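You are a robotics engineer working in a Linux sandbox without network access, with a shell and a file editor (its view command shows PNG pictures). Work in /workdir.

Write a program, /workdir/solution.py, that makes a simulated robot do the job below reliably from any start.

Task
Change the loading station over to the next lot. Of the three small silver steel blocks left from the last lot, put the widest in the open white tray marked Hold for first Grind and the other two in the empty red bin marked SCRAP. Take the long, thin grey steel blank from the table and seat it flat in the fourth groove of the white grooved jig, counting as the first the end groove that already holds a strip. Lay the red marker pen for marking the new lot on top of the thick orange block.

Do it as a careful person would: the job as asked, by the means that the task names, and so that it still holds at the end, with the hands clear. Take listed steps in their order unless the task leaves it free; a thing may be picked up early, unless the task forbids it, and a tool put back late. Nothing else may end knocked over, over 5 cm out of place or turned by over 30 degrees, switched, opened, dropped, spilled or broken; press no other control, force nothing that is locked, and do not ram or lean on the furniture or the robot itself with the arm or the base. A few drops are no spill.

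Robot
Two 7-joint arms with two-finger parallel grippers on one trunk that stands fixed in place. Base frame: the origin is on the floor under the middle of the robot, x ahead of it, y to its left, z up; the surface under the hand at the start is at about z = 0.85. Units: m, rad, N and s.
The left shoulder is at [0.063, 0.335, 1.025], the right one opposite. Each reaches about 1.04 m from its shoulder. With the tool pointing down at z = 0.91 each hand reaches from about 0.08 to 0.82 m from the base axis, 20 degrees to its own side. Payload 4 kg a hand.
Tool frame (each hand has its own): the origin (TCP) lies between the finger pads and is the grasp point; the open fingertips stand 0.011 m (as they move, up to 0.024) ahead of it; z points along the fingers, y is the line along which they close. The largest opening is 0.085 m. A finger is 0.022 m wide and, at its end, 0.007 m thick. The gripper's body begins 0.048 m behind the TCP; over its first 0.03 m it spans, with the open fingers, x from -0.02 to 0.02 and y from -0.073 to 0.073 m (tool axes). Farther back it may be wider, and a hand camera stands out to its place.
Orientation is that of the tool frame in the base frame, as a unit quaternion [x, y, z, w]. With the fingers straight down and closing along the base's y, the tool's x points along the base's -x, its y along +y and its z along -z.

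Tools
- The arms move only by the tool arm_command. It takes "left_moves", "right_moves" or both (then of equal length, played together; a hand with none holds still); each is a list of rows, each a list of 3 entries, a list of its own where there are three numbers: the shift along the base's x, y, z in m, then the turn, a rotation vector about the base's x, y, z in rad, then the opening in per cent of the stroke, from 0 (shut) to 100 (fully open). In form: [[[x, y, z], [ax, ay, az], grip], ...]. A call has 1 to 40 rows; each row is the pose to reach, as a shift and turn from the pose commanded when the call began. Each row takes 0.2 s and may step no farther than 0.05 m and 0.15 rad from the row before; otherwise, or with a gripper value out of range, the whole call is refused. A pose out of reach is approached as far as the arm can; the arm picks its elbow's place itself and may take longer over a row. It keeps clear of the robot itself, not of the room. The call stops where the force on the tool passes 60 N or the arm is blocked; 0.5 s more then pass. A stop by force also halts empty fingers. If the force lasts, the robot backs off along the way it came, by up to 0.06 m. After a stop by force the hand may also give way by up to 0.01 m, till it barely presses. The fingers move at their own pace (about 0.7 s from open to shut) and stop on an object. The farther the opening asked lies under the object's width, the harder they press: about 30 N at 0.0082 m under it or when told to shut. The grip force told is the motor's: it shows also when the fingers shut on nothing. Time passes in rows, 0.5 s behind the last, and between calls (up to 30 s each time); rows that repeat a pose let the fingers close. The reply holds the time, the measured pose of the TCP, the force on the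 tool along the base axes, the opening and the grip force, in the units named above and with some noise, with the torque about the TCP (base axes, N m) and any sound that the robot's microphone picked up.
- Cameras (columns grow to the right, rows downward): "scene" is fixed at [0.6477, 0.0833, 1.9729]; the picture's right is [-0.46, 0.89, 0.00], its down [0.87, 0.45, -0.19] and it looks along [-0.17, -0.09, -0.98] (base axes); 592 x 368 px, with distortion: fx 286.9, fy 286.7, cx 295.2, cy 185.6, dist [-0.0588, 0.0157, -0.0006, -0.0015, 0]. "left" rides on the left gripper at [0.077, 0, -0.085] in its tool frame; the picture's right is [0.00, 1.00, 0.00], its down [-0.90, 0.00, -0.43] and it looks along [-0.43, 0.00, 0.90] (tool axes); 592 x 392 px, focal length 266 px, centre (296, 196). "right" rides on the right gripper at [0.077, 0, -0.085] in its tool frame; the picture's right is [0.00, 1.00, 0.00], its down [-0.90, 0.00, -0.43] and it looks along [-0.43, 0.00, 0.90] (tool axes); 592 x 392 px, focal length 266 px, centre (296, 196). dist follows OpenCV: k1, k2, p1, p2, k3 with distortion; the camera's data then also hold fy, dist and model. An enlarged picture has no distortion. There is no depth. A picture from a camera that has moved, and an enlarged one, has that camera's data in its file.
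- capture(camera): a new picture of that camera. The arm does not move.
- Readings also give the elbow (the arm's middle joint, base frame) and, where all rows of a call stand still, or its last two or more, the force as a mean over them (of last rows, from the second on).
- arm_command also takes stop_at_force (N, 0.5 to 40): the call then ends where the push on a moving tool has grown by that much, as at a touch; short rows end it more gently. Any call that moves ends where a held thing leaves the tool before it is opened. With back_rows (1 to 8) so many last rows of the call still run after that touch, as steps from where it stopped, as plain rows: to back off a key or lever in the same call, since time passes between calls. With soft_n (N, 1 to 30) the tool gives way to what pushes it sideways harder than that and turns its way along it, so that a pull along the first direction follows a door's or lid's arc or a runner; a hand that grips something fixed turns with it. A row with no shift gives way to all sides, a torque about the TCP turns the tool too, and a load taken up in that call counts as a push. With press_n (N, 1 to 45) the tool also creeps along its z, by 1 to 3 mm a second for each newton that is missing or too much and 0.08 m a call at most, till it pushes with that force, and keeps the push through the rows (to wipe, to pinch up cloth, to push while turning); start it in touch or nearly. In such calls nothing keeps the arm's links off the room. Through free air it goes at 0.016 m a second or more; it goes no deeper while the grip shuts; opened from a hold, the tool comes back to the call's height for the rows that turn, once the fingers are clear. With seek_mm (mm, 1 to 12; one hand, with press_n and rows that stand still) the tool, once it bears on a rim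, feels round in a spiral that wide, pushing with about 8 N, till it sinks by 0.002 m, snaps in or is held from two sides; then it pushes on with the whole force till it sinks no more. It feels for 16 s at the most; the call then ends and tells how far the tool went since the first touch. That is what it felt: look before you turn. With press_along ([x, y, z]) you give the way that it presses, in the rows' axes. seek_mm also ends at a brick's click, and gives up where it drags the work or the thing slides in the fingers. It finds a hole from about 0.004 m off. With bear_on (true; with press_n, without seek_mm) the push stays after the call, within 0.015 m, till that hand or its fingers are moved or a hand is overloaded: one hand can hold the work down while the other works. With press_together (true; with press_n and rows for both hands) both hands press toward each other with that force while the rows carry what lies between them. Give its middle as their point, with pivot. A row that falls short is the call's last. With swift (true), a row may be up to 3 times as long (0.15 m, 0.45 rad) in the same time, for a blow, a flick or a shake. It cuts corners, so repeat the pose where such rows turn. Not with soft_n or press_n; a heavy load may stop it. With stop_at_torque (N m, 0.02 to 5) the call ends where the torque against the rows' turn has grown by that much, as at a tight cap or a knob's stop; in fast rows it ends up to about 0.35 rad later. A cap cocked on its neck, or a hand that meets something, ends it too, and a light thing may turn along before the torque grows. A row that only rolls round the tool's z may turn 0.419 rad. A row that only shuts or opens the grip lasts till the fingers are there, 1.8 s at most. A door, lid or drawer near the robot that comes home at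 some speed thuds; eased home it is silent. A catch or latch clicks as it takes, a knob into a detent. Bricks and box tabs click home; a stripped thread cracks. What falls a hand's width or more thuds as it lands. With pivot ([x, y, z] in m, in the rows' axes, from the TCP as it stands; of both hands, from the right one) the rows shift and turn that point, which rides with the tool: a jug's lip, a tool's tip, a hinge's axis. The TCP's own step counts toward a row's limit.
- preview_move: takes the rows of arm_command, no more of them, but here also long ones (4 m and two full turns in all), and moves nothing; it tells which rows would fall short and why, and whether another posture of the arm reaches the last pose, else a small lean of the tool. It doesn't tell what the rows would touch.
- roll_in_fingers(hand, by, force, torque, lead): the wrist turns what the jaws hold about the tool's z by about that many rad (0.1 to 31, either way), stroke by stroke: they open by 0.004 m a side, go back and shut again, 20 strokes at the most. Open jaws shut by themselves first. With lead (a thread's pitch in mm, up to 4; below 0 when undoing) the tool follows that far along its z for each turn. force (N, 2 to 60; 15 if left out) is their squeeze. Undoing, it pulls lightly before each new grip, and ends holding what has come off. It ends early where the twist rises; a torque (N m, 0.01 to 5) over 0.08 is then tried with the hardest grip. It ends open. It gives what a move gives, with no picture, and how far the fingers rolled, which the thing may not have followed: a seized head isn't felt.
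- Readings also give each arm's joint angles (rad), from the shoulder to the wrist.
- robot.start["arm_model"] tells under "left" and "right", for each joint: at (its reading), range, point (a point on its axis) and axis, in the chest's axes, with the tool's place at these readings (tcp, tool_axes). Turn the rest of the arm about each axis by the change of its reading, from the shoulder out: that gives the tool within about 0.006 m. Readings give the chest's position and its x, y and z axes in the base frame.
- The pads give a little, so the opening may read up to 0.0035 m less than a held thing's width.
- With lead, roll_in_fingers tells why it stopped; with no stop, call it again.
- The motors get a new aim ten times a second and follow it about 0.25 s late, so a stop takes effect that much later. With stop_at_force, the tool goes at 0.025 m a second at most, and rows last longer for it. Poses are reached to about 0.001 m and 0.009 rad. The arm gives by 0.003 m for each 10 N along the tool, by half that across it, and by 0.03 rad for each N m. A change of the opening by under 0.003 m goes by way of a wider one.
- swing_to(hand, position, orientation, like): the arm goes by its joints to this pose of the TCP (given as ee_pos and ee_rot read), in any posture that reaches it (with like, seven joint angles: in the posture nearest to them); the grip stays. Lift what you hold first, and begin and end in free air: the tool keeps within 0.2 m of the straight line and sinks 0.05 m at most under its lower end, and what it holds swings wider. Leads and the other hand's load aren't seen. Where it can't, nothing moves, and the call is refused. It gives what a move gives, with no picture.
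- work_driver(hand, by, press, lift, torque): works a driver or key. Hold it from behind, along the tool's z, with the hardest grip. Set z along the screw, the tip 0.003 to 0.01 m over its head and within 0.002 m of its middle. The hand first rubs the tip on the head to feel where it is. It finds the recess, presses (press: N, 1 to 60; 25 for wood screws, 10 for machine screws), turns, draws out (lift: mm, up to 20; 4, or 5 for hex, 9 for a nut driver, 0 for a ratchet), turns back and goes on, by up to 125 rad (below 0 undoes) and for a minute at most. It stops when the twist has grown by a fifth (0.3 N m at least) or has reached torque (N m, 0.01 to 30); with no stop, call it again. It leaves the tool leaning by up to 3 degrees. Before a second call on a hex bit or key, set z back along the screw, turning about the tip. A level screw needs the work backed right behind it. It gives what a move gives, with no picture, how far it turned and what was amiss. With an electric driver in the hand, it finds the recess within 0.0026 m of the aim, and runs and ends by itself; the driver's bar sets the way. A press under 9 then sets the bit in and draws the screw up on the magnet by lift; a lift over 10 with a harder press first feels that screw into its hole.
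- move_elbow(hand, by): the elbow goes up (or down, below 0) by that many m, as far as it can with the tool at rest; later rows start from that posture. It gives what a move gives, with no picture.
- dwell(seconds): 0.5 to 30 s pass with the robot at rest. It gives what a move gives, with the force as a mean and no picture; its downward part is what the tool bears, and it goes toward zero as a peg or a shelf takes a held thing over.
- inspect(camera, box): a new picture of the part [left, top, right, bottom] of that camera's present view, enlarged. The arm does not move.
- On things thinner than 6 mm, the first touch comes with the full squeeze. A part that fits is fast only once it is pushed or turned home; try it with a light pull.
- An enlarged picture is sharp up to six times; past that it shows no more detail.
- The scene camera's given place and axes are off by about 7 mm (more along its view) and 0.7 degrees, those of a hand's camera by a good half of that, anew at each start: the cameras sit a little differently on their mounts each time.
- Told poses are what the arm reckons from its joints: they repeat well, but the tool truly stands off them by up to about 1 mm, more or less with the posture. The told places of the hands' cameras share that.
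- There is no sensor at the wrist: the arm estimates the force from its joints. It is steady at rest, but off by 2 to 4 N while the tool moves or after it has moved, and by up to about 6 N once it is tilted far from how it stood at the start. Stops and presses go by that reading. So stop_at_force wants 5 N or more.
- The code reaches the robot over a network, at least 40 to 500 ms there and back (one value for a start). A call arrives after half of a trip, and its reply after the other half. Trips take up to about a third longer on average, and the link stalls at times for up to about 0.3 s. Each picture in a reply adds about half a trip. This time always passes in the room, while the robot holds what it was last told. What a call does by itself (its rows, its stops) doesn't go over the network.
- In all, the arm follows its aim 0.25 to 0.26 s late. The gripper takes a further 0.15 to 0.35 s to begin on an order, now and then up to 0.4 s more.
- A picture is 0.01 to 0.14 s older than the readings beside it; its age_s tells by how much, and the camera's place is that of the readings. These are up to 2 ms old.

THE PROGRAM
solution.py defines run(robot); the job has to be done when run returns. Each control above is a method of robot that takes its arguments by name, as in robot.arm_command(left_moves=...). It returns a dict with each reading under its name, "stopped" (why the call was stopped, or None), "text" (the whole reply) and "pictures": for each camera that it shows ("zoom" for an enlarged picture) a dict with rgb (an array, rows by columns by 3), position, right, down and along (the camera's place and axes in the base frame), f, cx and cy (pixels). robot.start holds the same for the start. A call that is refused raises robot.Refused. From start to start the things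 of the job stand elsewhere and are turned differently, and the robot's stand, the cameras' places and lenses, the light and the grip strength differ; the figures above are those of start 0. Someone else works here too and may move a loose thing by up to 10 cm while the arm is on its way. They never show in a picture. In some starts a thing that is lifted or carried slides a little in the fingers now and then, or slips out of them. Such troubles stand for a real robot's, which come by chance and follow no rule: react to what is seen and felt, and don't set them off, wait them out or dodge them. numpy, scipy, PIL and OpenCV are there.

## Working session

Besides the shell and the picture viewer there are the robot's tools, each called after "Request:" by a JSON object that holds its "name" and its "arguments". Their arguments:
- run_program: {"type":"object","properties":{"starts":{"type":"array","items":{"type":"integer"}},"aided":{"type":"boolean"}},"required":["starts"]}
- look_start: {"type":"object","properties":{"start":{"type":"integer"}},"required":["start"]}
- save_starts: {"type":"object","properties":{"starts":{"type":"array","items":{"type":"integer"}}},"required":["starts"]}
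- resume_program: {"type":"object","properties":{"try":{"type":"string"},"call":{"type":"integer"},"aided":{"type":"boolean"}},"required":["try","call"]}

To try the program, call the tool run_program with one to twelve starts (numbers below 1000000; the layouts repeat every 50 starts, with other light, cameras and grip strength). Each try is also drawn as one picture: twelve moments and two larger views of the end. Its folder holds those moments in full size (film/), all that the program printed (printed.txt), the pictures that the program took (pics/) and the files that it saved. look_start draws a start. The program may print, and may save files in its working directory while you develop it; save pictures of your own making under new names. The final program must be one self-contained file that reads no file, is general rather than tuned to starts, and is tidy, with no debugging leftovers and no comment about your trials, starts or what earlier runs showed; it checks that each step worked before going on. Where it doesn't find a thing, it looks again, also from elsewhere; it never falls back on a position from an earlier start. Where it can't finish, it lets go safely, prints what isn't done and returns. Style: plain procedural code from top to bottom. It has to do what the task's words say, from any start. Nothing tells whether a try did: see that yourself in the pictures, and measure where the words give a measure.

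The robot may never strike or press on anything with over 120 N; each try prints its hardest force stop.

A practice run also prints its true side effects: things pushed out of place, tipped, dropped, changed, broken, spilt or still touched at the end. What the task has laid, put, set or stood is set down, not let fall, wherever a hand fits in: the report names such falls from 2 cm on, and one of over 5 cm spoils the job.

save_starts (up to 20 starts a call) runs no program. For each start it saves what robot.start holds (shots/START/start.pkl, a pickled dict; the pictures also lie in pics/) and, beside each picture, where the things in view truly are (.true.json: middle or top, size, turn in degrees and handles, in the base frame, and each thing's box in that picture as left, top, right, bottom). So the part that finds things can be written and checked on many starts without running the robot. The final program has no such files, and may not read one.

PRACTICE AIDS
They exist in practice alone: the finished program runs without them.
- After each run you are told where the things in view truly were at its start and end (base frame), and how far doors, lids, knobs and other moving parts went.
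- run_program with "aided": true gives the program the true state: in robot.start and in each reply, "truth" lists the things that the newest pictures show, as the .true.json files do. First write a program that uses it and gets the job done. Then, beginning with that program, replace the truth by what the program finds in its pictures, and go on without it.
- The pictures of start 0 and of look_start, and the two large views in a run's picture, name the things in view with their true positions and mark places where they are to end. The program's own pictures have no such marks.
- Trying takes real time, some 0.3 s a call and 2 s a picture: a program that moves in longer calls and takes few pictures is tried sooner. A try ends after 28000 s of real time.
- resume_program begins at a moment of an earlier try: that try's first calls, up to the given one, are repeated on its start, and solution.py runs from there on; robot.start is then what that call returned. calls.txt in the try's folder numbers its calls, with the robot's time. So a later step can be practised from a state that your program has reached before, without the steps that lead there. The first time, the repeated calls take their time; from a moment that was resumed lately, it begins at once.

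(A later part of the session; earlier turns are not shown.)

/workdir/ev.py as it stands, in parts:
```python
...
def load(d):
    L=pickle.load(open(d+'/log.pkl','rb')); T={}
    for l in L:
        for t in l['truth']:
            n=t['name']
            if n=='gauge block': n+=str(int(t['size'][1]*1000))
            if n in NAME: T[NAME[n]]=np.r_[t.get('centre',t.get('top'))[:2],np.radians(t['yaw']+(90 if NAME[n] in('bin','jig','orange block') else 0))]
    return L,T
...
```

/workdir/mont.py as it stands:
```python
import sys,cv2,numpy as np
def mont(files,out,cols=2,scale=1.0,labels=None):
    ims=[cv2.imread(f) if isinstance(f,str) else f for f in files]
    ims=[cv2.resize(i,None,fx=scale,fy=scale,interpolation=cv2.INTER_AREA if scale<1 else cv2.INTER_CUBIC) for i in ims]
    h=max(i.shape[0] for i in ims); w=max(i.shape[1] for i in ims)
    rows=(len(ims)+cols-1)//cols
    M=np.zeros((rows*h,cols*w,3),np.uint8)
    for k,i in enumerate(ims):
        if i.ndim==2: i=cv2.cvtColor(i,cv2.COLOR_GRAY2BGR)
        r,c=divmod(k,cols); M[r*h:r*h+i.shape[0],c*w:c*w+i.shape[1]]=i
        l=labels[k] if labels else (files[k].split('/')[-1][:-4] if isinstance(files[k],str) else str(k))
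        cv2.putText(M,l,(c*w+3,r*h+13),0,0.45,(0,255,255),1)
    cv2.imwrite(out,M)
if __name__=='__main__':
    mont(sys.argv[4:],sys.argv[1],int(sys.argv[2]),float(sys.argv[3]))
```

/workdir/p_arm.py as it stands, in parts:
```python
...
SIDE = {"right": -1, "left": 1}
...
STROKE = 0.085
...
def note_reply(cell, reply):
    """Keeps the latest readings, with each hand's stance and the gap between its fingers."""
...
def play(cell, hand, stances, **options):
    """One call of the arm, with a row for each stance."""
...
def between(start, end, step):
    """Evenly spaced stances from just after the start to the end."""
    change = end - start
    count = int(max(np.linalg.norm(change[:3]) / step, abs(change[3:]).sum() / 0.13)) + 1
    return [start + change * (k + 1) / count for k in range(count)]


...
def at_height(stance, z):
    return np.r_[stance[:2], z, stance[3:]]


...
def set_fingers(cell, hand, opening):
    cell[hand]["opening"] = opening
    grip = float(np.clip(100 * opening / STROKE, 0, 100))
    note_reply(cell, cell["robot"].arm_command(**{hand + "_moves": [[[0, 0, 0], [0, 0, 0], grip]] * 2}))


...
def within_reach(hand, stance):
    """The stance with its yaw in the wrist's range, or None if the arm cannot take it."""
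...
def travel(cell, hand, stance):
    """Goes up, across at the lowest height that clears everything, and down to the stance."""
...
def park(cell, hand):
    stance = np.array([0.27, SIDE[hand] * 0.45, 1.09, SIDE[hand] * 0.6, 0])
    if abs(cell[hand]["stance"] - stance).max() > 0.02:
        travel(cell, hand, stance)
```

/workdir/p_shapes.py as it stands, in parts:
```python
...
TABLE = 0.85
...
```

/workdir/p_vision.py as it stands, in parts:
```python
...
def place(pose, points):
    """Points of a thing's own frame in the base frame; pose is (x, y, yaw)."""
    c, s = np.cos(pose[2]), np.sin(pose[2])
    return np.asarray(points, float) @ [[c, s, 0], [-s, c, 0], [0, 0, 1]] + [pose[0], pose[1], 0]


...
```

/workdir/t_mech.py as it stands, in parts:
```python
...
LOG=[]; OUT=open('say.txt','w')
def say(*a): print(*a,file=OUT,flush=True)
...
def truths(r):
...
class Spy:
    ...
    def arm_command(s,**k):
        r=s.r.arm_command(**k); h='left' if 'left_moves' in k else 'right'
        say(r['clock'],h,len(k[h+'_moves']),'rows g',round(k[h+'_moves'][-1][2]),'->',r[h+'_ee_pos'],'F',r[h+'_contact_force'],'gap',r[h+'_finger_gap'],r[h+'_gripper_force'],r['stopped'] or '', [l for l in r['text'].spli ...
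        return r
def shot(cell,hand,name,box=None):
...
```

View /workdir/pics/a.png

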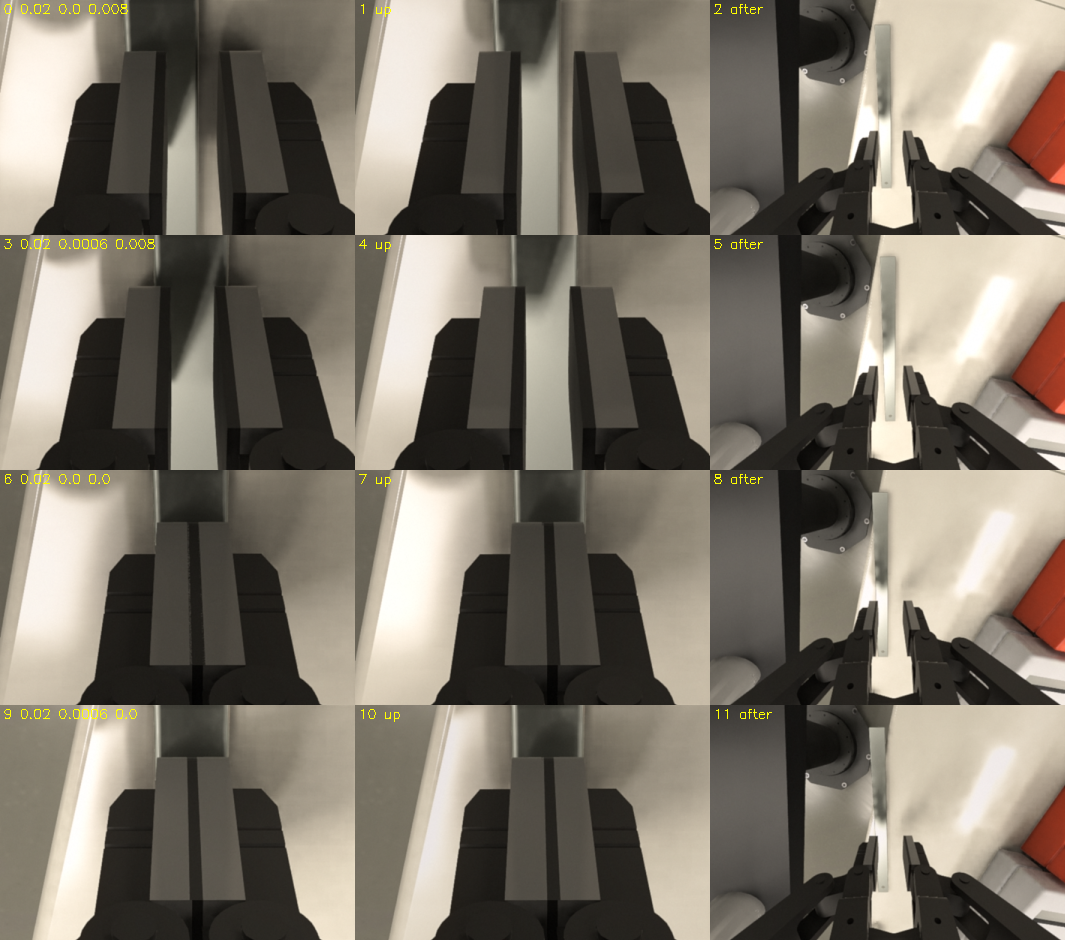

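```bash
cd /workdir && cat > t_b.py <<'E'
def run(robot):
    cell=dict(robot=Spy(robot),things=truths(robot.start),hints={},done=set())
    for h in SIDE: cell[h]=dict(stance=np.zeros(5),opening=STROKE,load=None)
    note_reply(cell,robot.start); hand='right'
    park(cell,'left')
    for opening,dz,close,press in ((0.02,-0.001,0.013,0),(0.02,-0.001,0.0115,0),(0.02,-0.001,0.0105,0),(0.02,-0.001,0.0095,0),(0.02,-0.004,0.008,0),(0.02,-0.007,0.008,0),(0.02,-0.001,0.008,10),(0.02,-0.001,0.0,20)):
        p=cell['things']['blank']; st=within_reach(hand,np.r_[p[:2],TABLE,p[2],0]); cell[hand]['opening']=opening
        say('=====',opening,dz,close,press)
        travel(cell,hand,at_height(st,TABLE+0.02))
        play(cell,hand,between(cell[hand]['stance'],at_height(st,TABLE+0.004),0.005))
        play(cell,hand,between(cell[hand]['stance'],at_height(st,TABLE+dz),0.002))
        if press:
            g=close/STROKE*100
            note_reply(cell,cell['robot'].arm_command(right_moves=[[[0,0,0],[0,0,0],24]]*6+[[[0,0,0],[0,0,0],g]]*6,press_n=press)); cell[hand]['opening']=close
        else: set_fingers(cell,hand,close)
        shot(cell,hand,f'{opening} {dz} {close} {press}',[236,200,356,280])
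        play(cell,hand,between(cell[hand]['stance'],at_height(st,TABLE+0.025),0.008))
        r=shot(cell,hand,'up',[236,200,356,280]); say('   ',[(t['centre'],t['yaw'],t['tilt']) for t in r['truth'] if t['name']=='steel blank'])
        if cell[hand]['gap']>0.0105 and cell['reply']['right_gripper_force']>1:
            play(cell,hand,between(cell[hand]['stance'],at_height(st,TABLE+0.002),0.005))
            set_fingers(cell,hand,0.02)
            play(cell,hand,between(cell[hand]['stance'],at_height(st,TABLE+0.03),0.015))
        shot(cell,hand,'after',[236,200,356,280])
    pickle.dump(LOG,open('log.pkl','wb'))
E
cat p_shapes.py p_vision.py p_arm.py t_mech.py t_b.py > solution.py; python -c "import solution"
```

```text
(no output)
```

Request:
{"name": "run_program", "arguments": {"starts": [0], "aided": true}}

```text
start 0: the program ran to its end; ended at 72 s after 65 calls; force stops 0; side effects: none; picture: runs/011_start0/film.png
truly, at the start (base frame, m): gauge block middle [0.344, -0.169, 0.854], turned 114.0 degrees; scrap bin middle [0.71, -0.211, 0.907], turned 0.0 degrees; gauge block middle [0.337, -0.288, 0.854], turned 126.0 degrees; gauge block middle [0.579, 0.214, 0.854], turned -21.0 degrees; parts tray middle [0.774, 0.287, 0.876], turned -179.0 degrees; steel blank middle [0.333, -0.003, 0.851], turned -76.0 degrees; fourth jig groove top [0.536, -0.136, 0.9], turned -90.0 degrees; marker pen middle [0.51, 0.174, 0.859], turned -73.0 degrees; stop block middle [0.559, 0.041, 0.875], turned -90.0 degrees; loading jig middle [0.536, -0.156, 0.878], turned -90.0 degrees; ground strip middle [0.536, -0.03, 0.902], turned 0.0 degrees
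truly, at the end (base frame, m): gauge block middle [0.344, -0.169, 0.854], turned 114.0 degrees; scrap bin middle [0.71, -0.211, 0.907], turned 0.0 degrees; gauge block middle [0.337, -0.288, 0.854], turned 126.0 degrees; gauge block middle [0.579, 0.214, 0.854], turned -21.0 degrees; parts tray middle [0.774, 0.287, 0.876], turned -179.0 degrees; steel blank middle [0.335, -0.006, 0.851], turned -76.0 degrees; fourth jig groove top [0.536, -0.136, 0.9], turned -90.0 degrees; marker pen middle [0.51, 0.174, 0.859], turned -73.0 degrees; stop block middle [0.559, 0.041, 0.875], turned -90.0 degrees; ground strip middle [0.536, -0.03, 0.902], turned 0.0 degrees; loading jig middle [0.536, -0.156, 0.878], turned -90.0 degrees; microfibre cloth middle [0.491, 0.619, 0.853], its own corners [[0.317, 0.78, 0.853], [0.332, 0.456, 0.854], [0.655, 0.465, 0.853], [0.64, 0.788, 0.855]], 100% lying open
```

```bash
cd /workdir && cut -c1-130 runs/011_start0/say.txt | grep -v "g 24 -> .*0.\(9[0-9]*\|89[0-9]*\|87[789][0-9]*\)\]"
```

```text
2.8 left 10 rows g 100 -> [0.2695, 0.4501, 1.1136] F [-1.2, -0.5, -1.2] gap 0.0852 0.0  
===== 0.02 -0.001 0.013 0
9.3 right 3 rows g 24 -> [0.3332, -0.0025, 0.8742] F [1.2, 0.7, 1.8] gap 0.0204 0.1  
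11.2 right 2 rows g 15 -> [0.3325, -0.0028, 0.8743] F [-1.4, -0.4, 3.6] gap 0.0129 0.8  
12.9 right 4 rows g 15 -> [0.3343, -0.0025, 0.8988] F [-1.1, -0.9, 0.5] gap 0.0129 0.0  
    [([0.334, -0.003, 0.851], -76.0, 0)]
===== 0.02 -0.001 0.0115 0
17.0 right 3 rows g 24 -> [0.3344, -0.0027, 0.8742] F [0.3, 0.1, 3.8] gap 0.0195 0.3  
18.4 right 2 rows g 14 -> [0.3355, -0.0029, 0.8743] F [1.4, -1.0, 4.4] gap 0.012 1.0  
20.1 right 4 rows g 14 -> [0.333, -0.0026, 0.898] F [-0.6, -0.3, -0.3] gap 0.0117 0.1  
    [([0.335, -0.003, 0.851], -76.0, 0)]
===== 0.02 -0.001 0.0105 0
24.4 right 3 rows g 24 -> [0.3347, -0.003, 0.874] F [-0.4, -0.8, 3.2] gap 0.0195 0.0  
26.5 right 2 rows g 12 -> [0.3339, -0.0025, 0.8752] F [-1.2, -2.4, 6.1] gap 0.0105 1.1  
28.0 right 3 rows g 12 -> [0.3354, -0.0041, 0.8971] F [1.5, -0.9, 0.3] gap 0.0105 0.1  
    [([0.334, -0.003, 0.851], -76.0, 0)]
===== 0.02 -0.001 0.0095 0
32.3 right 3 rows g 24 -> [0.3341, -0.003, 0.874] F [0.0, -0.3, 2.4] gap 0.0204 0.1  
33.9 right 2 rows g 11 -> [0.3339, -0.0028, 0.8759] F [-0.8, -0.9, 5.6] gap 0.0048 1.1  
35.9 right 3 rows g 11 -> [0.334, -0.0035, 0.8964] F [0.1, 0.0, 0.8] gap 0.0099 0.0  
    [([0.335, -0.003, 0.851], -76.0, 0)]
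===== 0.02 -0.004 0.008 0
40.5 right 5 rows g 24 -> [0.3351, -0.0028, 0.874] F [-0.5, 0.5, 9.0] gap 0.0201 0.1  
42.0 right 2 rows g 9 -> [0.3339, -0.0031, 0.8757] F [-2.6, -1.2, 14.4] gap 0.0063 0.3  
43.9 right 3 rows g 9 -> [0.3361, -0.004, 0.8925] F [-0.8, -0.9, 0.1] gap 0.0087 0.1  
    [([0.334, -0.003, 0.851], -76.0, 0)]
===== 0.02 -0.007 0.008 0
48.9 right 6 rows g 24 -> [0.3342, -0.0035, 0.8739] F [-2.6, -4.5, 14.9] gap 0.0201 0.8  
50.5 right 2 rows g 9 -> [0.3334, -0.0021, 0.8757] F [-3.5, -1.6, 17.4] gap 0.0081 1.8  
52.0 right 3 rows g 9 -> [0.3335, -0.0033, 0.8824] F [0.0, 0.0, -0.7] gap 0.0072 0.2 stopped in row 3 (right hand): the held thing
    [([0.334, -0.003, 0.851], -76.0, 0)]
===== 0.02 -0.001 0.008 10
56.3 right 3 rows g 24 -> [0.334, -0.0032, 0.8743] F [0.7, -0.2, 1.9] gap 0.0204 0.0  
59.9 right 12 rows g 9 -> [0.3344, -0.0023, 0.8757] F [-1.2, -0.5, 8.4] gap 0.006 1.5  
61.9 right 3 rows g 9 -> [0.3338, -0.0041, 0.8945] F [0.6, 0.0, -0.2] gap 0.0075 0.1  
    [([0.335, -0.004, 0.851], -76.0, 0)]
===== 0.02 -0.001 0.0 20
66.2 right 3 rows g 24 -> [0.335, -0.0036, 0.8742] F [0.4, -0.2, 1.9] gap 0.0195 0.1  
70.2 right 12 rows g 0 -> [0.335, -0.0024, 0.8753] F [-2.6, -0.2, 19.3] gap 0.0 19.7  
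71.8 right 3 rows g 0 -> [0.3351, -0.005, 0.8838] F [0.2, 0.9, 0.4] gap 0.0 23.9 stopped in row 3 (right hand): the held thing lef
    [([0.335, -0.006, 0.851], -76.0, 0)]
```

```bash
cd /workdir && python - <<'E'
import pickle,numpy as np
from mont import mont
L=pickle.load(open('runs/011_start0/log.pkl','rb'))
idx=[0,3,6,9,12,15]
mont([np.clip((L[i]['pic']['rgb'][:200,170:430,::-1]/255.)**0.6*255,0,255).astype(np.uint8) for i in idx],'pics/a.png',3,1.8,[L[i]['name'] for i in idx])
for i in idx: print([(t['centre'],t['tilt'],t['foot_top_z']) for t in L[i]['truth'] if t['name']=='steel blank'])
E
```

```text
[([0.334, -0.003, 0.851], 0, [0.85, 0.852])]
[([0.336, -0.002, 0.851], 0, [0.85, 0.852])]
[([0.334, -0.003, 0.851], 0, [0.85, 0.852])]
[([0.335, -0.003, 0.851], 0, [0.85, 0.852])]
[([0.334, -0.003, 0.851], 0, [0.85, 0.852])]
[([0.334, -0.003, 0.851], 0, [0.85, 0.852])]
```

View /workdir/pics/a.png

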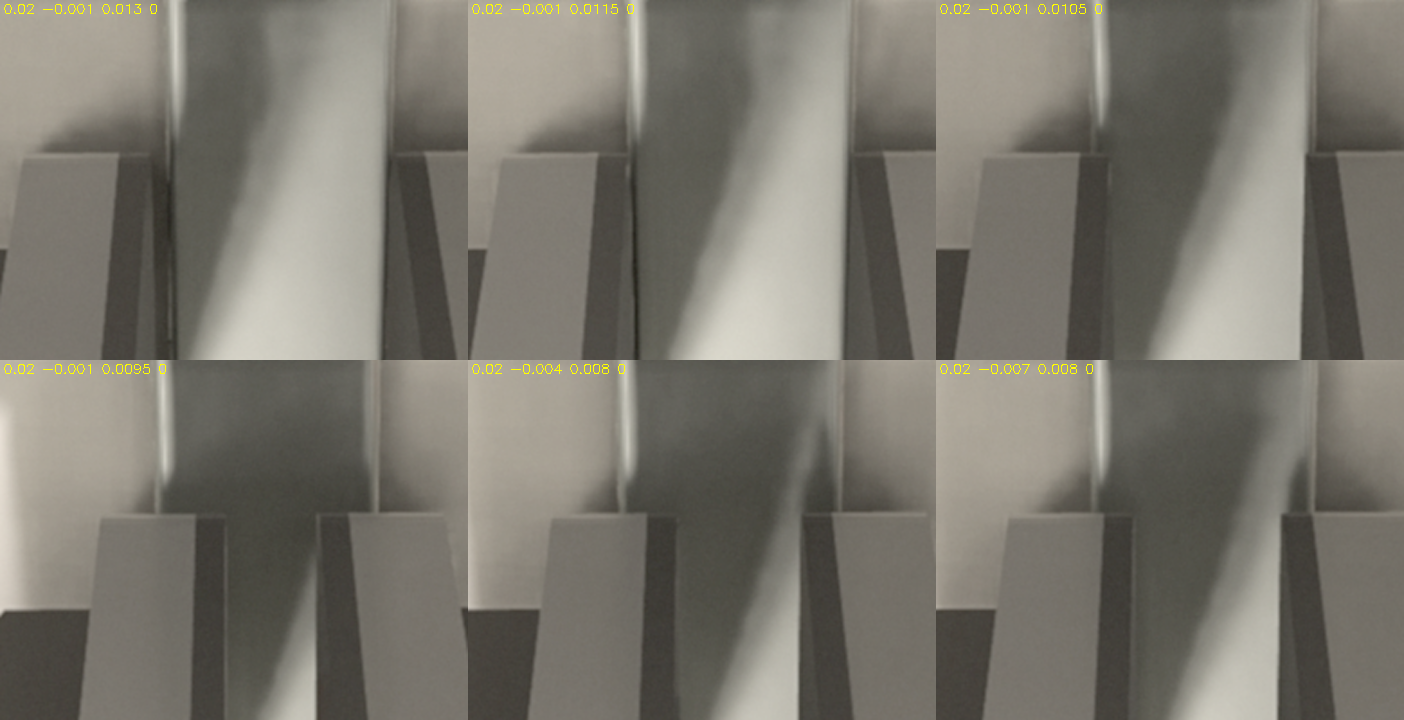

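```bash
cd /workdir && cat > t_b.py <<'E'
def run(robot):
    cell=dict(robot=Spy(robot),things=truths(robot.start),hints={},done=set())
    for h in SIDE: cell[h]=dict(stance=np.zeros(5),opening=STROKE,load=None)
    note_reply(cell,robot.start); hand='right'
    park(cell,'left')
    for n,opening,dz,close,along,lean,twist in (('block 10',0.02,0.008,0,0,0,0),('block 10',0.02,0.007,0,0,0,0),('block 10',0.02,0.006,0,0,0,0),('block 10',0.02,0.005,0,0,0,0),
          ('blank',0.02,-0.001,0,0,0.15,0),('blank',0.02,-0.001,0,0,0.5,0),('blank',0.02,-0.001,0,0.09,0,0),('blank',0.026,-0.001,0,0,0,0.15),('blank',0.05,-0.002,0,0,0,0)):
        p=cell['things'][n]; st=within_reach(hand,np.r_[place(p,[along,0,0])[:2],TABLE,p[2]+twist,lean]); cell[hand]['opening']=opening
        say('=====',n,opening,dz,close,along,lean,twist); dz+=0.011*np.sin(lean)
        travel(cell,hand,at_height(st,TABLE+0.025))
        play(cell,hand,between(cell[hand]['stance'],at_height(st,TABLE+dz+0.003),0.005))
        play(cell,hand,between(cell[hand]['stance'],at_height(st,TABLE+dz),0.001))
        set_fingers(cell,hand,close)
        shot(cell,hand,f'{n} {dz:.4f} {along} {lean} {twist}',[236,200,356,280])
        play(cell,hand,between(cell[hand]['stance'],at_height(st,TABLE+0.025),0.008))
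        r=shot(cell,hand,'up',[236,200,356,280]); say('   ',[(t['centre'],t['yaw'],t['tilt']) for t in r['truth'] if t['name'] in('steel blank','gauge block')])
        if cell[hand]['gap']>0.004:
            play(cell,hand,between(cell[hand]['stance'],at_height(st,TABLE+dz+0.002),0.005))
            set_fingers(cell,hand,0.02)
        play(cell,hand,between(cell[hand]['stance'],at_height(st,TABLE+0.03),0.015))
        shot(cell,hand,'after',[236,200,356,280])
    pickle.dump(LOG,open('log.pkl','wb'))
E
cat p_shapes.py p_vision.py p_arm.py t_mech.py t_b.py > solution.py; python -c "import solution"
```

```text
(no output)
```

Request:
{"name": "run_program", "arguments": {"starts": [0], "aided": true}}

```text
start 0: the program ran to its end; ended at 104 s after 90 calls; force stops 0; side effects: none; picture: runs/012_start0/film.png
truly, at the start (base frame, m): gauge block middle [0.344, -0.169, 0.854], turned 114.0 degrees; scrap bin middle [0.71, -0.211, 0.907], turned 0.0 degrees; gauge block middle [0.337, -0.288, 0.854], turned 126.0 degrees; gauge block middle [0.579, 0.214, 0.854], turned -21.0 degrees; parts tray middle [0.774, 0.287, 0.876], turned -179.0 degrees; steel blank middle [0.333, -0.003, 0.851], turned -76.0 degrees; fourth jig groove top [0.536, -0.136, 0.9], turned -90.0 degrees; marker pen middle [0.51, 0.174, 0.859], turned -73.0 degrees; stop block middle [0.559, 0.041, 0.875], turned -90.0 degrees; loading jig middle [0.536, -0.156, 0.878], turned -90.0 degrees; ground strip middle [0.536, -0.03, 0.902], turned 0.0 degrees
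truly, at the end (base frame, m): gauge block middle [0.344, -0.169, 0.854], turned 114.0 degrees; scrap bin middle [0.71, -0.211, 0.907], turned 0.0 degrees; gauge block middle [0.339, -0.286, 0.854], turned 126.0 degrees; gauge block middle [0.579, 0.214, 0.854], turned -21.0 degrees; parts tray middle [0.774, 0.287, 0.876], turned -179.0 degrees; steel blank middle [0.317, -0.009, 0.851], turned -73.0 degrees; fourth jig groove top [0.536, -0.136, 0.9], turned -90.0 degrees; marker pen middle [0.51, 0.174, 0.859], turned -73.0 degrees; stop block middle [0.559, 0.041, 0.875], turned -90.0 degrees; ground strip middle [0.536, -0.03, 0.902], turned 0.0 degrees; loading jig middle [0.536, -0.156, 0.878], turned -90.0 degrees; microfibre cloth middle [0.491, 0.619, 0.853], its own corners [[0.317, 0.78, 0.853], [0.332, 0.456, 0.854], [0.655, 0.465, 0.853], [0.64, 0.788, 0.855]], 100% lying open
```

```bash
cd /workdir && cut -c1-130 runs/012_start0/say.txt | grep -v "g [1-9][0-9] -> .*0.\(9[0-9]*\|89[0-9]*\)\]"
```

```text
2.8 left 10 rows g 100 -> [0.2695, 0.4501, 1.1136] F [-1.2, -0.5, -1.2] gap 0.0852 0.0  
===== block 10 0.02 0.008 0 0 0 0
12.2 right 3 rows g 24 -> [0.3371, -0.2882, 0.8847] F [0.1, -0.6, 1.2] gap 0.0204 0.0  
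13.5 right 3 rows g 24 -> [0.3365, -0.2873, 0.8824] F [0.1, -0.7, 0.3] gap 0.0204 0.1  
14.9 right 2 rows g 0 -> [0.3366, -0.2873, 0.8829] F [0.0, -0.7, 1.2] gap 0.0 19.5  
16.2 right 3 rows g 0 -> [0.3364, -0.2878, 0.8861] F [-0.2, 0.5, -0.3] gap 0.0 21.4 stopped in row 3 (right hand): the held thing 
    [([0.344, -0.169, 0.854], 114.0, 0), ([0.337, -0.288, 0.854], 126.0, 0), ([0.579, 0.214, 0.854], -21.0, 0), ([0.333, -0.003, 0
17.4 right 2 rows g 0 -> [0.3373, -0.2872, 0.9049] F [-0.1, -1.1, 0.5] gap 0.0 21.3  
===== block 10 0.02 0.007 0 0 0 0
20.3 right 4 rows g 24 -> [0.3375, -0.288, 0.8835] F [-0.4, -0.4, 0.2] gap 0.0201 0.1  
21.5 right 3 rows g 24 -> [0.3372, -0.2876, 0.8809] F [0.5, -0.5, 0.0] gap 0.0201 0.1  
23.2 right 2 rows g 0 -> [0.3373, -0.2876, 0.8829] F [-0.2, -1.0, 5.6] gap 0.0 19.7  
24.4 right 3 rows g 0 -> [0.3359, -0.2885, 0.8844] F [-1.0, -1.4, 2.2] gap 0.0 23.8 stopped in row 3 (right hand): the held thing 
    [([0.344, -0.169, 0.854], 114.0, 0), ([0.339, -0.286, 0.854], 126.0, 0), ([0.579, 0.214, 0.854], -21.0, 0), ([0.333, -0.003, 0
25.7 right 2 rows g 0 -> [0.3376, -0.2878, 0.9044] F [-0.5, -0.4, -0.5] gap 0.0 24.0  
===== block 10 0.02 0.006 0 0 0 0
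28.5 right 4 rows g 24 -> [0.3387, -0.2858, 0.8828] F [0.1, -0.3, -0.1] gap 0.0201 0.1  
29.8 right 3 rows g 24 -> [0.339, -0.286, 0.8801] F [-0.5, -0.6, -0.1] gap 0.0201 0.0  
31.2 right 2 rows g 0 -> [0.3389, -0.286, 0.88] F [-0.7, -0.6, -0.1] gap 0.0099 29.8  
32.6 right 3 rows g 0 -> [0.3392, -0.2863, 0.8993] F [-0.8, 0.0, -0.5] gap 0.0099 30.1  
    [([0.344, -0.169, 0.854], 114.0, 0), ([0.34, -0.287, 0.874], 126.0, 0), ([0.579, 0.214, 0.854], -21.0, 0), ([0.333, -0.003, 0.
34.3 right 4 rows g 0 -> [0.3388, -0.286, 0.8817] F [0.2, -0.5, 0.7] gap 0.0099 30.2  
35.5 right 2 rows g 24 -> [0.3387, -0.2861, 0.8818] F [0.5, -0.2, 0.6] gap 0.0201 0.1  
===== block 10 0.02 0.005 0 0 0 0
39.4 right 4 rows g 24 -> [0.3394, -0.2859, 0.8811] F [-0.3, 0.0, 1.1] gap 0.0201 0.1  
40.6 right 3 rows g 24 -> [0.3387, -0.2863, 0.8793] F [0.3, -0.2, 0.8] gap 0.0201 0.0  
42.1 right 2 rows g 0 -> [0.3386, -0.2863, 0.8794] F [0.1, 0.1, 1.1] gap 0.0099 29.6  
43.5 right 3 rows g 0 -> [0.3392, -0.2864, 0.8992] F [-0.7, -0.4, -0.9] gap 0.0099 29.9  
    [([0.344, -0.169, 0.854], 114.0, 0), ([0.339, -0.287, 0.874], 126.0, 0), ([0.579, 0.214, 0.854], -21.0, 0), ([0.333, -0.003, 0
45.1 right 4 rows g 0 -> [0.339, -0.2854, 0.8808] F [-0.5, -0.3, 0.9] gap 0.0099 29.9  
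46.6 right 2 rows g 24 -> [0.3392, -0.2856, 0.8807] F [-0.7, -1.0, 1.3] gap 0.0201 0.0  
===== blank 0.02 -0.001 0 0 0.15 0
55.3 right 5 rows g 24 -> [0.332, 0.0001, 0.8775] F [-0.5, -0.1, 1.3] gap 0.0201 0.0  
56.7 right 4 rows g 24 -> [0.3322, 0.0002, 0.8756] F [-0.4, -0.8, 3.2] gap 0.0201 0.1  
58.4 right 2 rows g 0 -> [0.3318, 0.0008, 0.8756] F [-2.4, -1.0, 3.6] gap 0.012 30.3  
59.8 right 3 rows g 0 -> [0.3323, 0.0002, 0.8981] F [-0.4, 0.1, 0.4] gap 0.012 29.9  
    [([0.344, -0.169, 0.854], 114.0, 0), ([0.339, -0.286, 0.854], 126.0, 0), ([0.579, 0.214, 0.854], -21.0, 0), ([0.334, -0.004, 0
61.6 right 5 rows g 0 -> [0.3324, 0.0007, 0.8767] F [0.2, -0.5, 6.9] gap 0.0084 25.0  
63.1 right 2 rows g 24 -> [0.3326, 0.0009, 0.8772] F [1.0, 0.6, 3.6] gap 0.0201 0.0  
   MOVED blank [ 0.334 -0.004 -1.326] [ 0.316 -0.008 -1.292]
===== blank 0.02 -0.001 0 0 0.5 0
68.8 right 4 rows g 24 -> [0.3127, 0.0035, 0.8763] F [0.3, -1.0, 3.7] gap 0.0201 0.1  
71.0 right 2 rows g 0 -> [0.3123, 0.004, 0.8765] F [-0.1, 0.2, 4.3] gap 0.012 29.6  
72.4 right 3 rows g 0 -> [0.3129, 0.0023, 0.895] F [-0.4, 0.0, 0.3] gap 0.012 29.5  
    [([0.344, -0.169, 0.854], 114.0, 0), ([0.339, -0.286, 0.854], 126.0, 0), ([0.579, 0.214, 0.854], -21.0, 0), ([0.317, -0.009, 0
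74.0 right 4 rows g 0 -> [0.3125, 0.0036, 0.8774] F [-0.6, -0.6, 1.1] gap 0.012 29.4  
75.5 right 2 rows g 24 -> [0.3126, 0.0036, 0.8776] F [-0.6, -0.3, 1.2] gap 0.0204 0.0  
===== blank 0.02 -0.001 0 0.09 0 0
80.2 right 5 rows g 24 -> [0.3415, -0.0945, 0.876] F [0.6, 0.1, 0.4] gap 0.0204 0.1  
81.7 right 4 rows g 24 -> [0.3406, -0.0938, 0.8742] F [0.0, 0.3, 2.0] gap 0.0204 0.0  
83.1 right 2 rows g 0 -> [0.3411, -0.0933, 0.8756] F [-0.1, -0.2, 4.4] gap 0.0 20.0  
84.4 right 3 rows g 0 -> [0.3402, -0.095, 0.8815] F [-1.2, 0.7, 0.8] gap 0.0 22.1 stopped in row 3 (right hand): the held thing le
    [([0.344, -0.169, 0.854], 114.0, 0), ([0.339, -0.286, 0.854], 126.0, 0), ([0.579, 0.214, 0.854], -21.0, 0), ([0.316, -0.008, 0
85.7 right 2 rows g 0 -> [0.3407, -0.0945, 0.9037] F [0.2, -0.5, 0.3] gap 0.0 22.1  
===== blank 0.026 -0.001 0 0 0 0.15
89.3 right 5 rows g 31 -> [0.3163, -0.0081, 0.8759] F [-0.5, -0.5, 1.0] gap 0.0261 0.0  
90.5 right 3 rows g 31 -> [0.3162, -0.0081, 0.8739] F [-0.3, -1.2, 2.0] gap 0.0261 0.4  
92.1 right 2 rows g 0 -> [0.3165, -0.0074, 0.8759] F [0.6, -0.6, 6.3] gap 0.0 19.9  
93.5 right 3 rows g 0 -> [0.3162, -0.0091, 0.8814] F [0.1, -0.3, 0.3] gap 0.0 23.8 stopped in row 3 (right hand): the held thing l
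    [([0.344, -0.169, 0.854], 114.0, 0), ([0.339, -0.286, 0.854], 126.0, 0), ([0.579, 0.214, 0.854], -21.0, 0), ([0.316, -0.008, 0
94.7 right 2 rows g 0 -> [0.3156, -0.0076, 0.9041] F [0.2, -1.0, -0.4] gap 0.0 23.7  
===== blank 0.05 -0.002 0 0 0 0
98.3 right 5 rows g 59 -> [0.316, -0.0078, 0.8747] F [-1.1, -0.1, 0.3] gap 0.0504 0.0  
99.5 right 3 rows g 59 -> [0.3161, -0.0082, 0.872] F [-1.1, -0.1, 0.3] gap 0.0504 0.1  
101.5 right 2 rows g 0 -> [0.316, -0.0072, 0.8756] F [-1.0, -0.9, 8.7] gap 0.0 20.0  
102.9 right 3 rows g 0 -> [0.3158, -0.0086, 0.8821] F [-0.8, 0.0, 1.2] gap 0.0 24.0 stopped in row 3 (right hand): the held thing 
    [([0.344, -0.169, 0.854], 114.0, 0), ([0.339, -0.286, 0.854], 126.0, 0), ([0.579, 0.214, 0.854], -21.0, 0), ([0.317, -0.009, 0
104.2 right 2 rows g 0 -> [0.3159, -0.0087, 0.9043] F [0.0, 0.1, -0.5] gap 0.0 24.2  
```

```bash
cd /workdir
cat > t_b.py <<'E'
def run(robot):
    cell=dict(robot=Spy(robot),things=truths(robot.start),hints={},done=set())
    for h in SIDE: cell[h]=dict(stance=np.zeros(5),opening=STROKE,load=None)
    note_reply(cell,robot.start); hand='right'; n='blank'; res=[]
    park(cell,'left')
    for lean,dz in [(l,d) for l in (0.05,0.1,0.2,0.3,0.4,-0.25) for d in (-0.003,-0.001,0.0004,0.001)]:
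        p=cell['things'][n]; st=within_reach(hand,np.r_[place(p,[0,0,0])[:2],TABLE,p[2],lean]); cell[hand]['opening']=0.024
        say('=====',dz,lean); d0=dz; c=0.011*abs(np.sin(lean)); dz+=c
        travel(cell,hand,at_height(st,TABLE+0.025))
        play(cell,hand,between(cell[hand]['stance'],at_height(st,TABLE+c+0.003),0.005))
        play(cell,hand,between(cell[hand]['stance'],at_height(st,TABLE+dz),0.001))
        z0=cell[hand]['stance'][2]-c-TABLE
        set_fingers(cell,hand,0); g0=cell[hand]['gap']; z1=cell[hand]['stance'][2]-c-TABLE; t=None
        if g0>0.004:
            s=cell[hand]['stance']
            play(cell,hand,between(s,at_height(st,TABLE+0.025),0.008)+[at_height(st,TABLE+0.025)+d for d in ([0,0,0.04,0,0],[0.0,0.04,0.04,0,0],[0,0,0.04,0.13,0],[0,0,0,0,0])])
            r=shot(cell,hand,f'{lean} {d0}',[236,200,356,280]); t=[(t['centre'][2],t['tilt'],t['foot_top_z']) for t in r['truth'] if t['name']=='steel blank']
            g1=cell[hand]['gap']
            play(cell,hand,between(cell[hand]['stance'],at_height(st,TABLE+c+0.003),0.005))
            set_fingers(cell,hand,0.02)
        else: g1=0
        play(cell,hand,between(cell[hand]['stance'],at_height(st,TABLE+0.03),0.015))
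        shot(cell,hand,'after',[236,200,356,280])
        print(lean,d0,'z %.1f %.1f'%(z0*1000,z1*1000),g0,g1,t,file=open('res.txt','a'))
    pickle.dump(LOG,open('log.pkl','wb'))
E
cat p_shapes.py p_vision.py p_arm.py t_mech.py t_b.py > solution.py; python -c "import solution"
```

```text
(no output)
```

Request:
{"name": "run_program", "arguments": {"starts": [0,4], "aided": true}}

```text
start 0: the program ran to its end; ended at 234 s after 181 calls; force stops 0; side effects: blank on the floor; blank was dropped, not set down; picture: runs/013_start0/film.png
truly, at the start (base frame, m): gauge block middle [0.344, -0.169, 0.854], turned 114.0 degrees; scrap bin middle [0.71, -0.211, 0.907], turned 0.0 degrees; gauge block middle [0.337, -0.288, 0.854], turned 126.0 degrees; gauge block middle [0.579, 0.214, 0.854], turned -21.0 degrees; parts tray middle [0.774, 0.287, 0.876], turned -179.0 degrees; steel blank middle [0.333, -0.003, 0.851], turned -76.0 degrees; fourth jig groove top [0.536, -0.136, 0.9], turned -90.0 degrees; marker pen middle [0.51, 0.174, 0.859], turned -73.0 degrees; stop block middle [0.559, 0.041, 0.875], turned -90.0 degrees; loading jig middle [0.536, -0.156, 0.878], turned -90.0 degrees; ground strip middle [0.536, -0.03, 0.902], turned 0.0 degrees
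truly, at the end (base frame, m): gauge block middle [0.344, -0.169, 0.854], turned 114.0 degrees; scrap bin middle [0.71, -0.211, 0.907], turned 0.0 degrees; gauge block middle [0.337, -0.288, 0.854], turned 126.0 degrees; gauge block middle [0.579, 0.214, 0.854], turned -21.0 degrees; parts tray middle [0.774, 0.287, 0.876], turned -179.0 degrees; steel blank middle [0.288, -0.081, 0.001], turned 105.0 degrees; fourth jig groove top [0.536, -0.136, 0.9], turned -90.0 degrees; marker pen middle [0.51, 0.174, 0.859], turned -73.0 degrees; stop block middle [0.559, 0.041, 0.875], turned -90.0 degrees; ground strip middle [0.536, -0.03, 0.902], turned 0.0 degrees; loading jig middle [0.536, -0.156, 0.878], turned -90.0 degrees; microfibre cloth middle [0.491, 0.619, 0.853], its own corners [[0.317, 0.78, 0.853], [0.332, 0.456, 0.854], [0.655, 0.465, 0.853], [0.64, 0.788, 0.855]], 100% lying open; plastic guide middle [0.47, -0.443, 0.86], turned -91.0 degrees; plastic spacer middle [0.457, -0.461, 0.86], turned -91.0 degrees; plastic spacer middle [0.46, -0.469, 0.86], turned -91.0 degrees; plastic spacer middle [0.468, -0.469, 0.862], turned -95.0 degrees

start 4: the program ran to its end; ended at 249 s after 205 calls; force stops 0; side effects: none; picture: runs/013_start4/film.png
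truly, at the start (base frame, m): gauge block middle [0.347, -0.095, 0.854], turned 35.0 degrees; scrap bin middle [0.66, -0.211, 0.907], turned 0.0 degrees; gauge block middle [0.339, -0.254, 0.854], turned -80.0 degrees; gauge block middle [0.573, 0.224, 0.854], turned 94.0 degrees; parts tray middle [0.774, 0.282, 0.876], turned -90.0 degrees; steel blank middle [0.273, 0.054, 0.851], turned -94.0 degrees; fourth jig groove top [0.486, -0.136, 0.9], turned -90.0 degrees; marker pen middle [0.367, 0.249, 0.859], turned -80.0 degrees; stop block middle [0.549, 0.073, 0.875], turned -99.0 degrees; loading jig middle [0.486, -0.156, 0.878], turned -90.0 degrees; ground strip middle [0.486, -0.03, 0.902], turned 0.0 degrees
truly, at the end (base frame, m): gauge block middle [0.347, -0.095, 0.854], turned 35.0 degrees; scrap bin middle [0.66, -0.211, 0.907], turned 0.0 degrees; gauge block middle [0.339, -0.254, 0.854], turned -80.0 degrees; gauge block middle [0.573, 0.224, 0.854], turned 94.0 degrees; parts tray middle [0.774, 0.282, 0.876], turned -90.0 degrees; steel blank middle [0.318, 0.041, 0.851], turned -92.0 degrees; fourth jig groove top [0.486, -0.136, 0.9], turned -90.0 degrees; marker pen middle [0.367, 0.249, 0.859], turned -80.0 degrees; stop block middle [0.549, 0.073, 0.875], turned -99.0 degrees; ground strip middle [0.486, -0.03, 0.902], turned 0.0 degrees; loading jig middle [0.486, -0.156, 0.878], turned -90.0 degrees; microfibre cloth middle [0.441, 0.619, 0.853], its own corners [[0.267, 0.78, 0.853], [0.282, 0.456, 0.854], [0.605, 0.465, 0.853], [0.59, 0.788, 0.855]], 100% lying open
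```

```bash
cd /workdir && cat runs/013_start0/res.txt runs/013_start4/res.txt
```

```text
0.05 -0.003 z -0.0 1.5 0.0 0 None
0.05 -0.001 z -0.3 1.5 0.0 0 None
0.05 0.0004 z 0.9 1.7 0.0 0 None
0.05 0.001 z 2.0 1.7 0.0 0 None
0.1 -0.003 z 0.0 1.5 0.0036 0 None
0.1 -0.001 z -0.2 0.1 0.012 0.012 [(0.874, 0, [0.873, 0.876])]
0.1 0.0004 z 0.5 0.7 0.0117 0.0 [(0.851, 0, [0.85, 0.852])]
0.1 0.001 z 0.2 0.9 0.0111 0.0099 [(0.858, 31, [0.85, 0.866])]
0.2 -0.003 z -0.2 0.4 0.012 0.012 [(0.87, 2, [0.866, 0.874])]
0.2 -0.001 z 0.0 0.4 0.012 0.012 [(0.872, 0, [0.871, 0.874])]
0.2 0.0004 z 0.5 0.4 0.012 0.0 [(0.851, 0, [0.85, 0.852])]
0.2 0.001 z 1.0 1.7 0.0 0 None
0.3 -0.003 z -0.4 0.3 0.012 0.012 [(0.87, 1, [0.867, 0.872])]
0.3 -0.001 z -0.0 0.3 0.012 0.0 [(0.851, 180, [0.85, 0.852])]
0.3 0.0004 z 0.7 0.7 0.0117 0.0 [(0.74, 107, [0.659, 0.821])]
0.3 0.001 z 0.3 0.4 0.0 0 None
0.4 -0.003 z -0.2 -3.0 0.0 0 None
0.4 -0.001 z -0.1 -1.2 0.0 0 None
0.4 0.0004 z 0.1 -0.0 0.0 0 None
0.4 0.001 z 1.7 0.8 0.0 0 None
-0.25 -0.003 z -0.6 -3.5 0.0 0 None
-0.25 -0.001 z 0.0 0.0 0.0 0 None
-0.25 0.0004 z -0.3 -0.2 0.0 0 None
-0.25 0.001 z 1.5 1.5 0.0 0 None
0.05 -0.003 z 0.5 1.9 0.0 0 None
0.05 -0.001 z 0.2 1.7 0.0 0 None
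0.05 0.0004 z 1.1 2.1 0.0 0 None
0.05 0.001 z 1.7 2.1 0.0 0 None
0.1 -0.003 z 0.2 0.4 0.0122 0.0122 [(0.871, 0, [0.87, 0.873])]
0.1 -0.001 z 0.2 0.6 0.0122 0.0115 [(0.873, 1, [0.871, 0.876])]
0.1 0.0004 z 0.5 0.7 0.0122 0.0122 [(0.874, 1, [0.872, 0.877])]
0.1 0.001 z 2.0 2.1 0.0 0 None
0.2 -0.003 z -0.1 0.4 0.0122 0.0122 [(0.87, 1, [0.868, 0.872])]
0.2 -0.001 z 0.2 0.5 0.0122 0.0122 [(0.872, 0, [0.871, 0.874])]
0.2 0.0004 z 0.4 0.8 0.0122 0.0122 [(0.873, 1, [0.871, 0.874])]
0.2 0.001 z 1.2 0.9 0.0 0 None
0.3 -0.003 z 0.1 0.6 0.0122 0.0122 [(0.869, 0, [0.868, 0.87])]
0.3 -0.001 z -0.0 0.5 0.0122 0.0122 [(0.871, 1, [0.869, 0.872])]
0.3 0.0004 z 0.1 0.5 0.0122 0.0122 [(0.872, 0, [0.871, 0.873])]
0.3 0.001 z 1.4 0.5 0.0 0 None
0.4 -0.003 z 0.1 0.4 0.0122 0.0115 [(0.868, 2, [0.865, 0.871])]
0.4 -0.001 z 0.2 0.6 0.0122 0.0122 [(0.87, 0, [0.868, 0.871])]
0.4 0.0004 z 0.6 0.5 0.0122 0.0115 [(0.872, 0, [0.871, 0.873])]
0.4 0.001 z 1.3 0.6 0.0 0 None
-0.25 -0.003 z 0.2 0.6 0.0122 0.0122 [(0.87, 1, [0.868, 0.872])]
-0.25 -0.001 z 0.3 0.6 0.0122 0.0122 [(0.871, 0, [0.87, 0.872])]
-0.25 0.0004 z 1.5 1.2 0.0 0 None
-0.25 0.001 z 0.5 0.7 0.0122 0.0122 [(0.872, 0, [0.871, 0.873])]
```

```bash
cd /workdir && grep -B3 -A1 "left the tool" runs/013_start0/say.txt | cut -c1-170 | head -40
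cat > t_b.py <<'E'
def run(robot):
    cell=dict(robot=Spy(robot),things=truths(robot.start),hints={},done=set())
    for h in SIDE: cell[h]=dict(stance=np.zeros(5),opening=STROKE,load=None)
    note_reply(cell,robot.start); hand='right'; n='blank'; res=[]
    park(cell,'left'); home=cell['things']['jig'][:2]+[-0.155,0.24]
    for lean,close,dz in [(l,c,d) for l in (0.15,0.3) for c in (0,0.007,0.009) for d in (-0.0015,0.0003)]:
        p=cell['things'][n]; st=within_reach(hand,np.r_[place(p,[0,0,0])[:2],TABLE,p[2],lean]); cell[hand]['opening']=0.024
        say('=====',dz,lean); d0=dz; c=0.011*abs(np.sin(lean)); dz+=c
        travel(cell,hand,at_height(st,TABLE+0.025))
        play(cell,hand,between(cell[hand]['stance'],at_height(st,TABLE+c+0.003),0.005))
        play(cell,hand,between(cell[hand]['stance'],at_height(st,TABLE+dz),0.001))
        z0=cell[hand]['stance'][2]-c-TABLE
        set_fingers(cell,hand,close); g0=cell[hand]['gap']; z1=cell[hand]['stance'][2]-c-TABLE; t=None; f=cell['reply']['right_gripper_force']; why=''
        if g0>0.0105:
            s=cell[hand]['stance']
            why=play(cell,hand,between(s,at_height(st,TABLE+0.02),0.005)+[at_height(st,TABLE+0.02)+d for d in ([0,0,0.02,0,0],[0.0,0.04,0.02,0,0],[0,0,0.02,0.13,0],[0,0,0,0,0])*2]) or ''
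            r=shot(cell,hand,f'{lean} {d0}',[236,200,356,280]); t=[(t['tilt'],t['foot_top_z']) for t in r['truth'] if t['name']=='steel blank']
            g1=cell[hand]['gap']
            play(cell,hand,between(cell[hand]['stance'],at_height(st,TABLE+c+0.003),0.005))
            set_fingers(cell,hand,0.02)
        else: g1=0
        play(cell,hand,between(cell[hand]['stance'],at_height(st,TABLE+0.03),0.015))
        shot(cell,hand,'after',[236,200,356,280])
        print(lean,close,d0,'z %.1f %.1f'%(z0*1000,z1*1000),g0,f,g1,t,why[:18],file=open('res.txt','a'))
    pickle.dump(LOG,open('log.pkl','wb'))
E
cat p_shapes.py p_vision.py p_arm.py t_mech.py t_b.py > solution.py; python -c "import solution"
```

```text
8.3 right 5 rows g 28 -> [0.333, -0.0013, 0.8771] F [0.4, -0.5, 0.7] gap 0.024 0.0  
10.2 right 6 rows g 28 -> [0.3326, -0.0021, 0.8745] F [-0.1, -0.4, 4.8] gap 0.024 0.1  
11.8 right 2 rows g 0 -> [0.3327, -0.0011, 0.876] F [-1.3, 0.3, 7.3] gap 0.0 19.7  
12.9 right 2 rows g 0 -> [0.3332, -0.0021, 0.8878] F [-0.8, -0.2, 2.1] gap 0.0 23.3 stopped in row 2 (right hand): the held thing left the tool; the commanded pose is now
===== -0.001 0.05
--
15.8 right 4 rows g 28 -> [0.3324, -0.0033, 0.8775] F [-0.6, -0.8, 0.0] gap 0.024 0.1  
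17.4 right 5 rows g 28 -> [0.3324, -0.0024, 0.8742] F [0.2, -2.2, 3.9] gap 0.024 0.4  
19.1 right 2 rows g 0 -> [0.3325, -0.0018, 0.876] F [-0.6, 0.2, 5.1] gap 0.0 20.4  
20.2 right 2 rows g 0 -> [0.3327, -0.0022, 0.8895] F [-0.4, -0.4, 0.9] gap 0.0 24.0 stopped in row 2 (right hand): the held thing left the tool; the commanded pose is now
===== 0.0004 0.05
--
23.2 right 5 rows g 28 -> [0.3329, -0.003, 0.8776] F [-0.5, 0.3, -0.3] gap 0.024 0.1  
24.5 right 3 rows g 28 -> [0.3329, -0.0023, 0.8754] F [-0.2, -0.4, 0.8] gap 0.024 0.0  
26.1 right 2 rows g 0 -> [0.3328, -0.0021, 0.8762] F [-0.3, -0.1, 2.8] gap 0.0 20.5  
27.2 right 2 rows g 0 -> [0.3327, -0.0023, 0.8864] F [-0.4, -0.6, 0.4] gap 0.0 24.3 stopped in row 2 (right hand): the held thing left the tool; the commanded pose is now
===== 0.001 0.05
--
30.2 right 5 rows g 28 -> [0.3341, -0.0027, 0.8776] F [-0.7, -1.3, 1.2] gap 0.024 0.1  
31.5 right 3 rows g 28 -> [0.3337, -0.0029, 0.8765] F [0.6, -0.1, 0.0] gap 0.024 0.0  
32.9 right 2 rows g 0 -> [0.3339, -0.0025, 0.8762] F [-0.3, 0.9, 1.2] gap 0.0 19.7  
33.9 right 2 rows g 0 -> [0.333, -0.0032, 0.8842] F [0.1, 0.0, 1.3] gap 0.0 24.8 stopped in row 2 (right hand): the held thing left the tool; the commanded pose is now th
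===== -0.003 0.1
--
62.8 right 3 rows g 28 -> [0.3339, -0.0026, 0.8755] F [-0.1, 0.6, 0.1] gap 0.0243 0.2  
64.2 right 2 rows g 0 -> [0.3343, -0.0023, 0.8757] F [-0.9, 0.2, 0.4] gap 0.0117 29.8  
66.3 right 7 rows g 0 -> [0.3345, -0.0029, 0.8999] F [-0.5, 0.2, 0.3] gap 0.0 21.6  
67.3 right 5 rows g 0 -> [0.3344, -0.003, 0.8999] F [0.3, -1.0, 0.5] gap 0.0 24.3 stopped in row 1 (right hand): the held thing left the tool; the commanded pose is now t
68.9 right 2 rows g 24 -> [0.3344, -0.003, 0.8999] F [0.1, -0.8, 0.5] gap 0.0201 0.0  
--
75.7 right 2 rows g 0 -> [0.3319, -0.0037, 0.8759] F [-0.1, -0.6, 0.3] gap 0.0111 29.3  
77.7 right 7 rows g 0 -> [0.3322, -0.0042, 0.8984] F [0.5, -0.2, -0.1] gap 0.0099 29.1  
   MOVED blank [ 0.333 -0.006 -1.274] [ 0.324 -0.01  -1.239]
78.7 right 5 rows g 0 -> [0.3323, -0.0042, 0.8989] F [0.6, 0.1, -0.5] gap 0.0 24.2 stopped in row 1 (right hand): the held thing left the tool; the commanded pose is now 
80.2 right 2 rows g 24 -> [0.3323, -0.0042, 0.8988] F [0.5, 0.6, -0.4] gap 0.0201 0.1  
--
110.4 right 4 rows g 28 -> [0.3229, -0.0056, 0.8785] F [0.6, -0.3, 0.2] gap 0.0243 0.0  
111.9 right 3 rows g 28 -> [0.3228, -0.0057, 0.8762] F [1.0, 1.0, 0.4] gap 0.0243 0.0  
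113.5 right 2 rows g 0 -> [0.3225, -0.0055, 0.8761] F [1.1, 1.0, 0.3] gap 0.012 30.2  
116.0 right 7 rows g 0 -> [0.3222, -0.0054, 0.8988] F [-0.2, 0.2, -0.1] gap 0.0 24.1 stopped in row 7 (right hand): the held thing left the tool; the commanded pose is no
```

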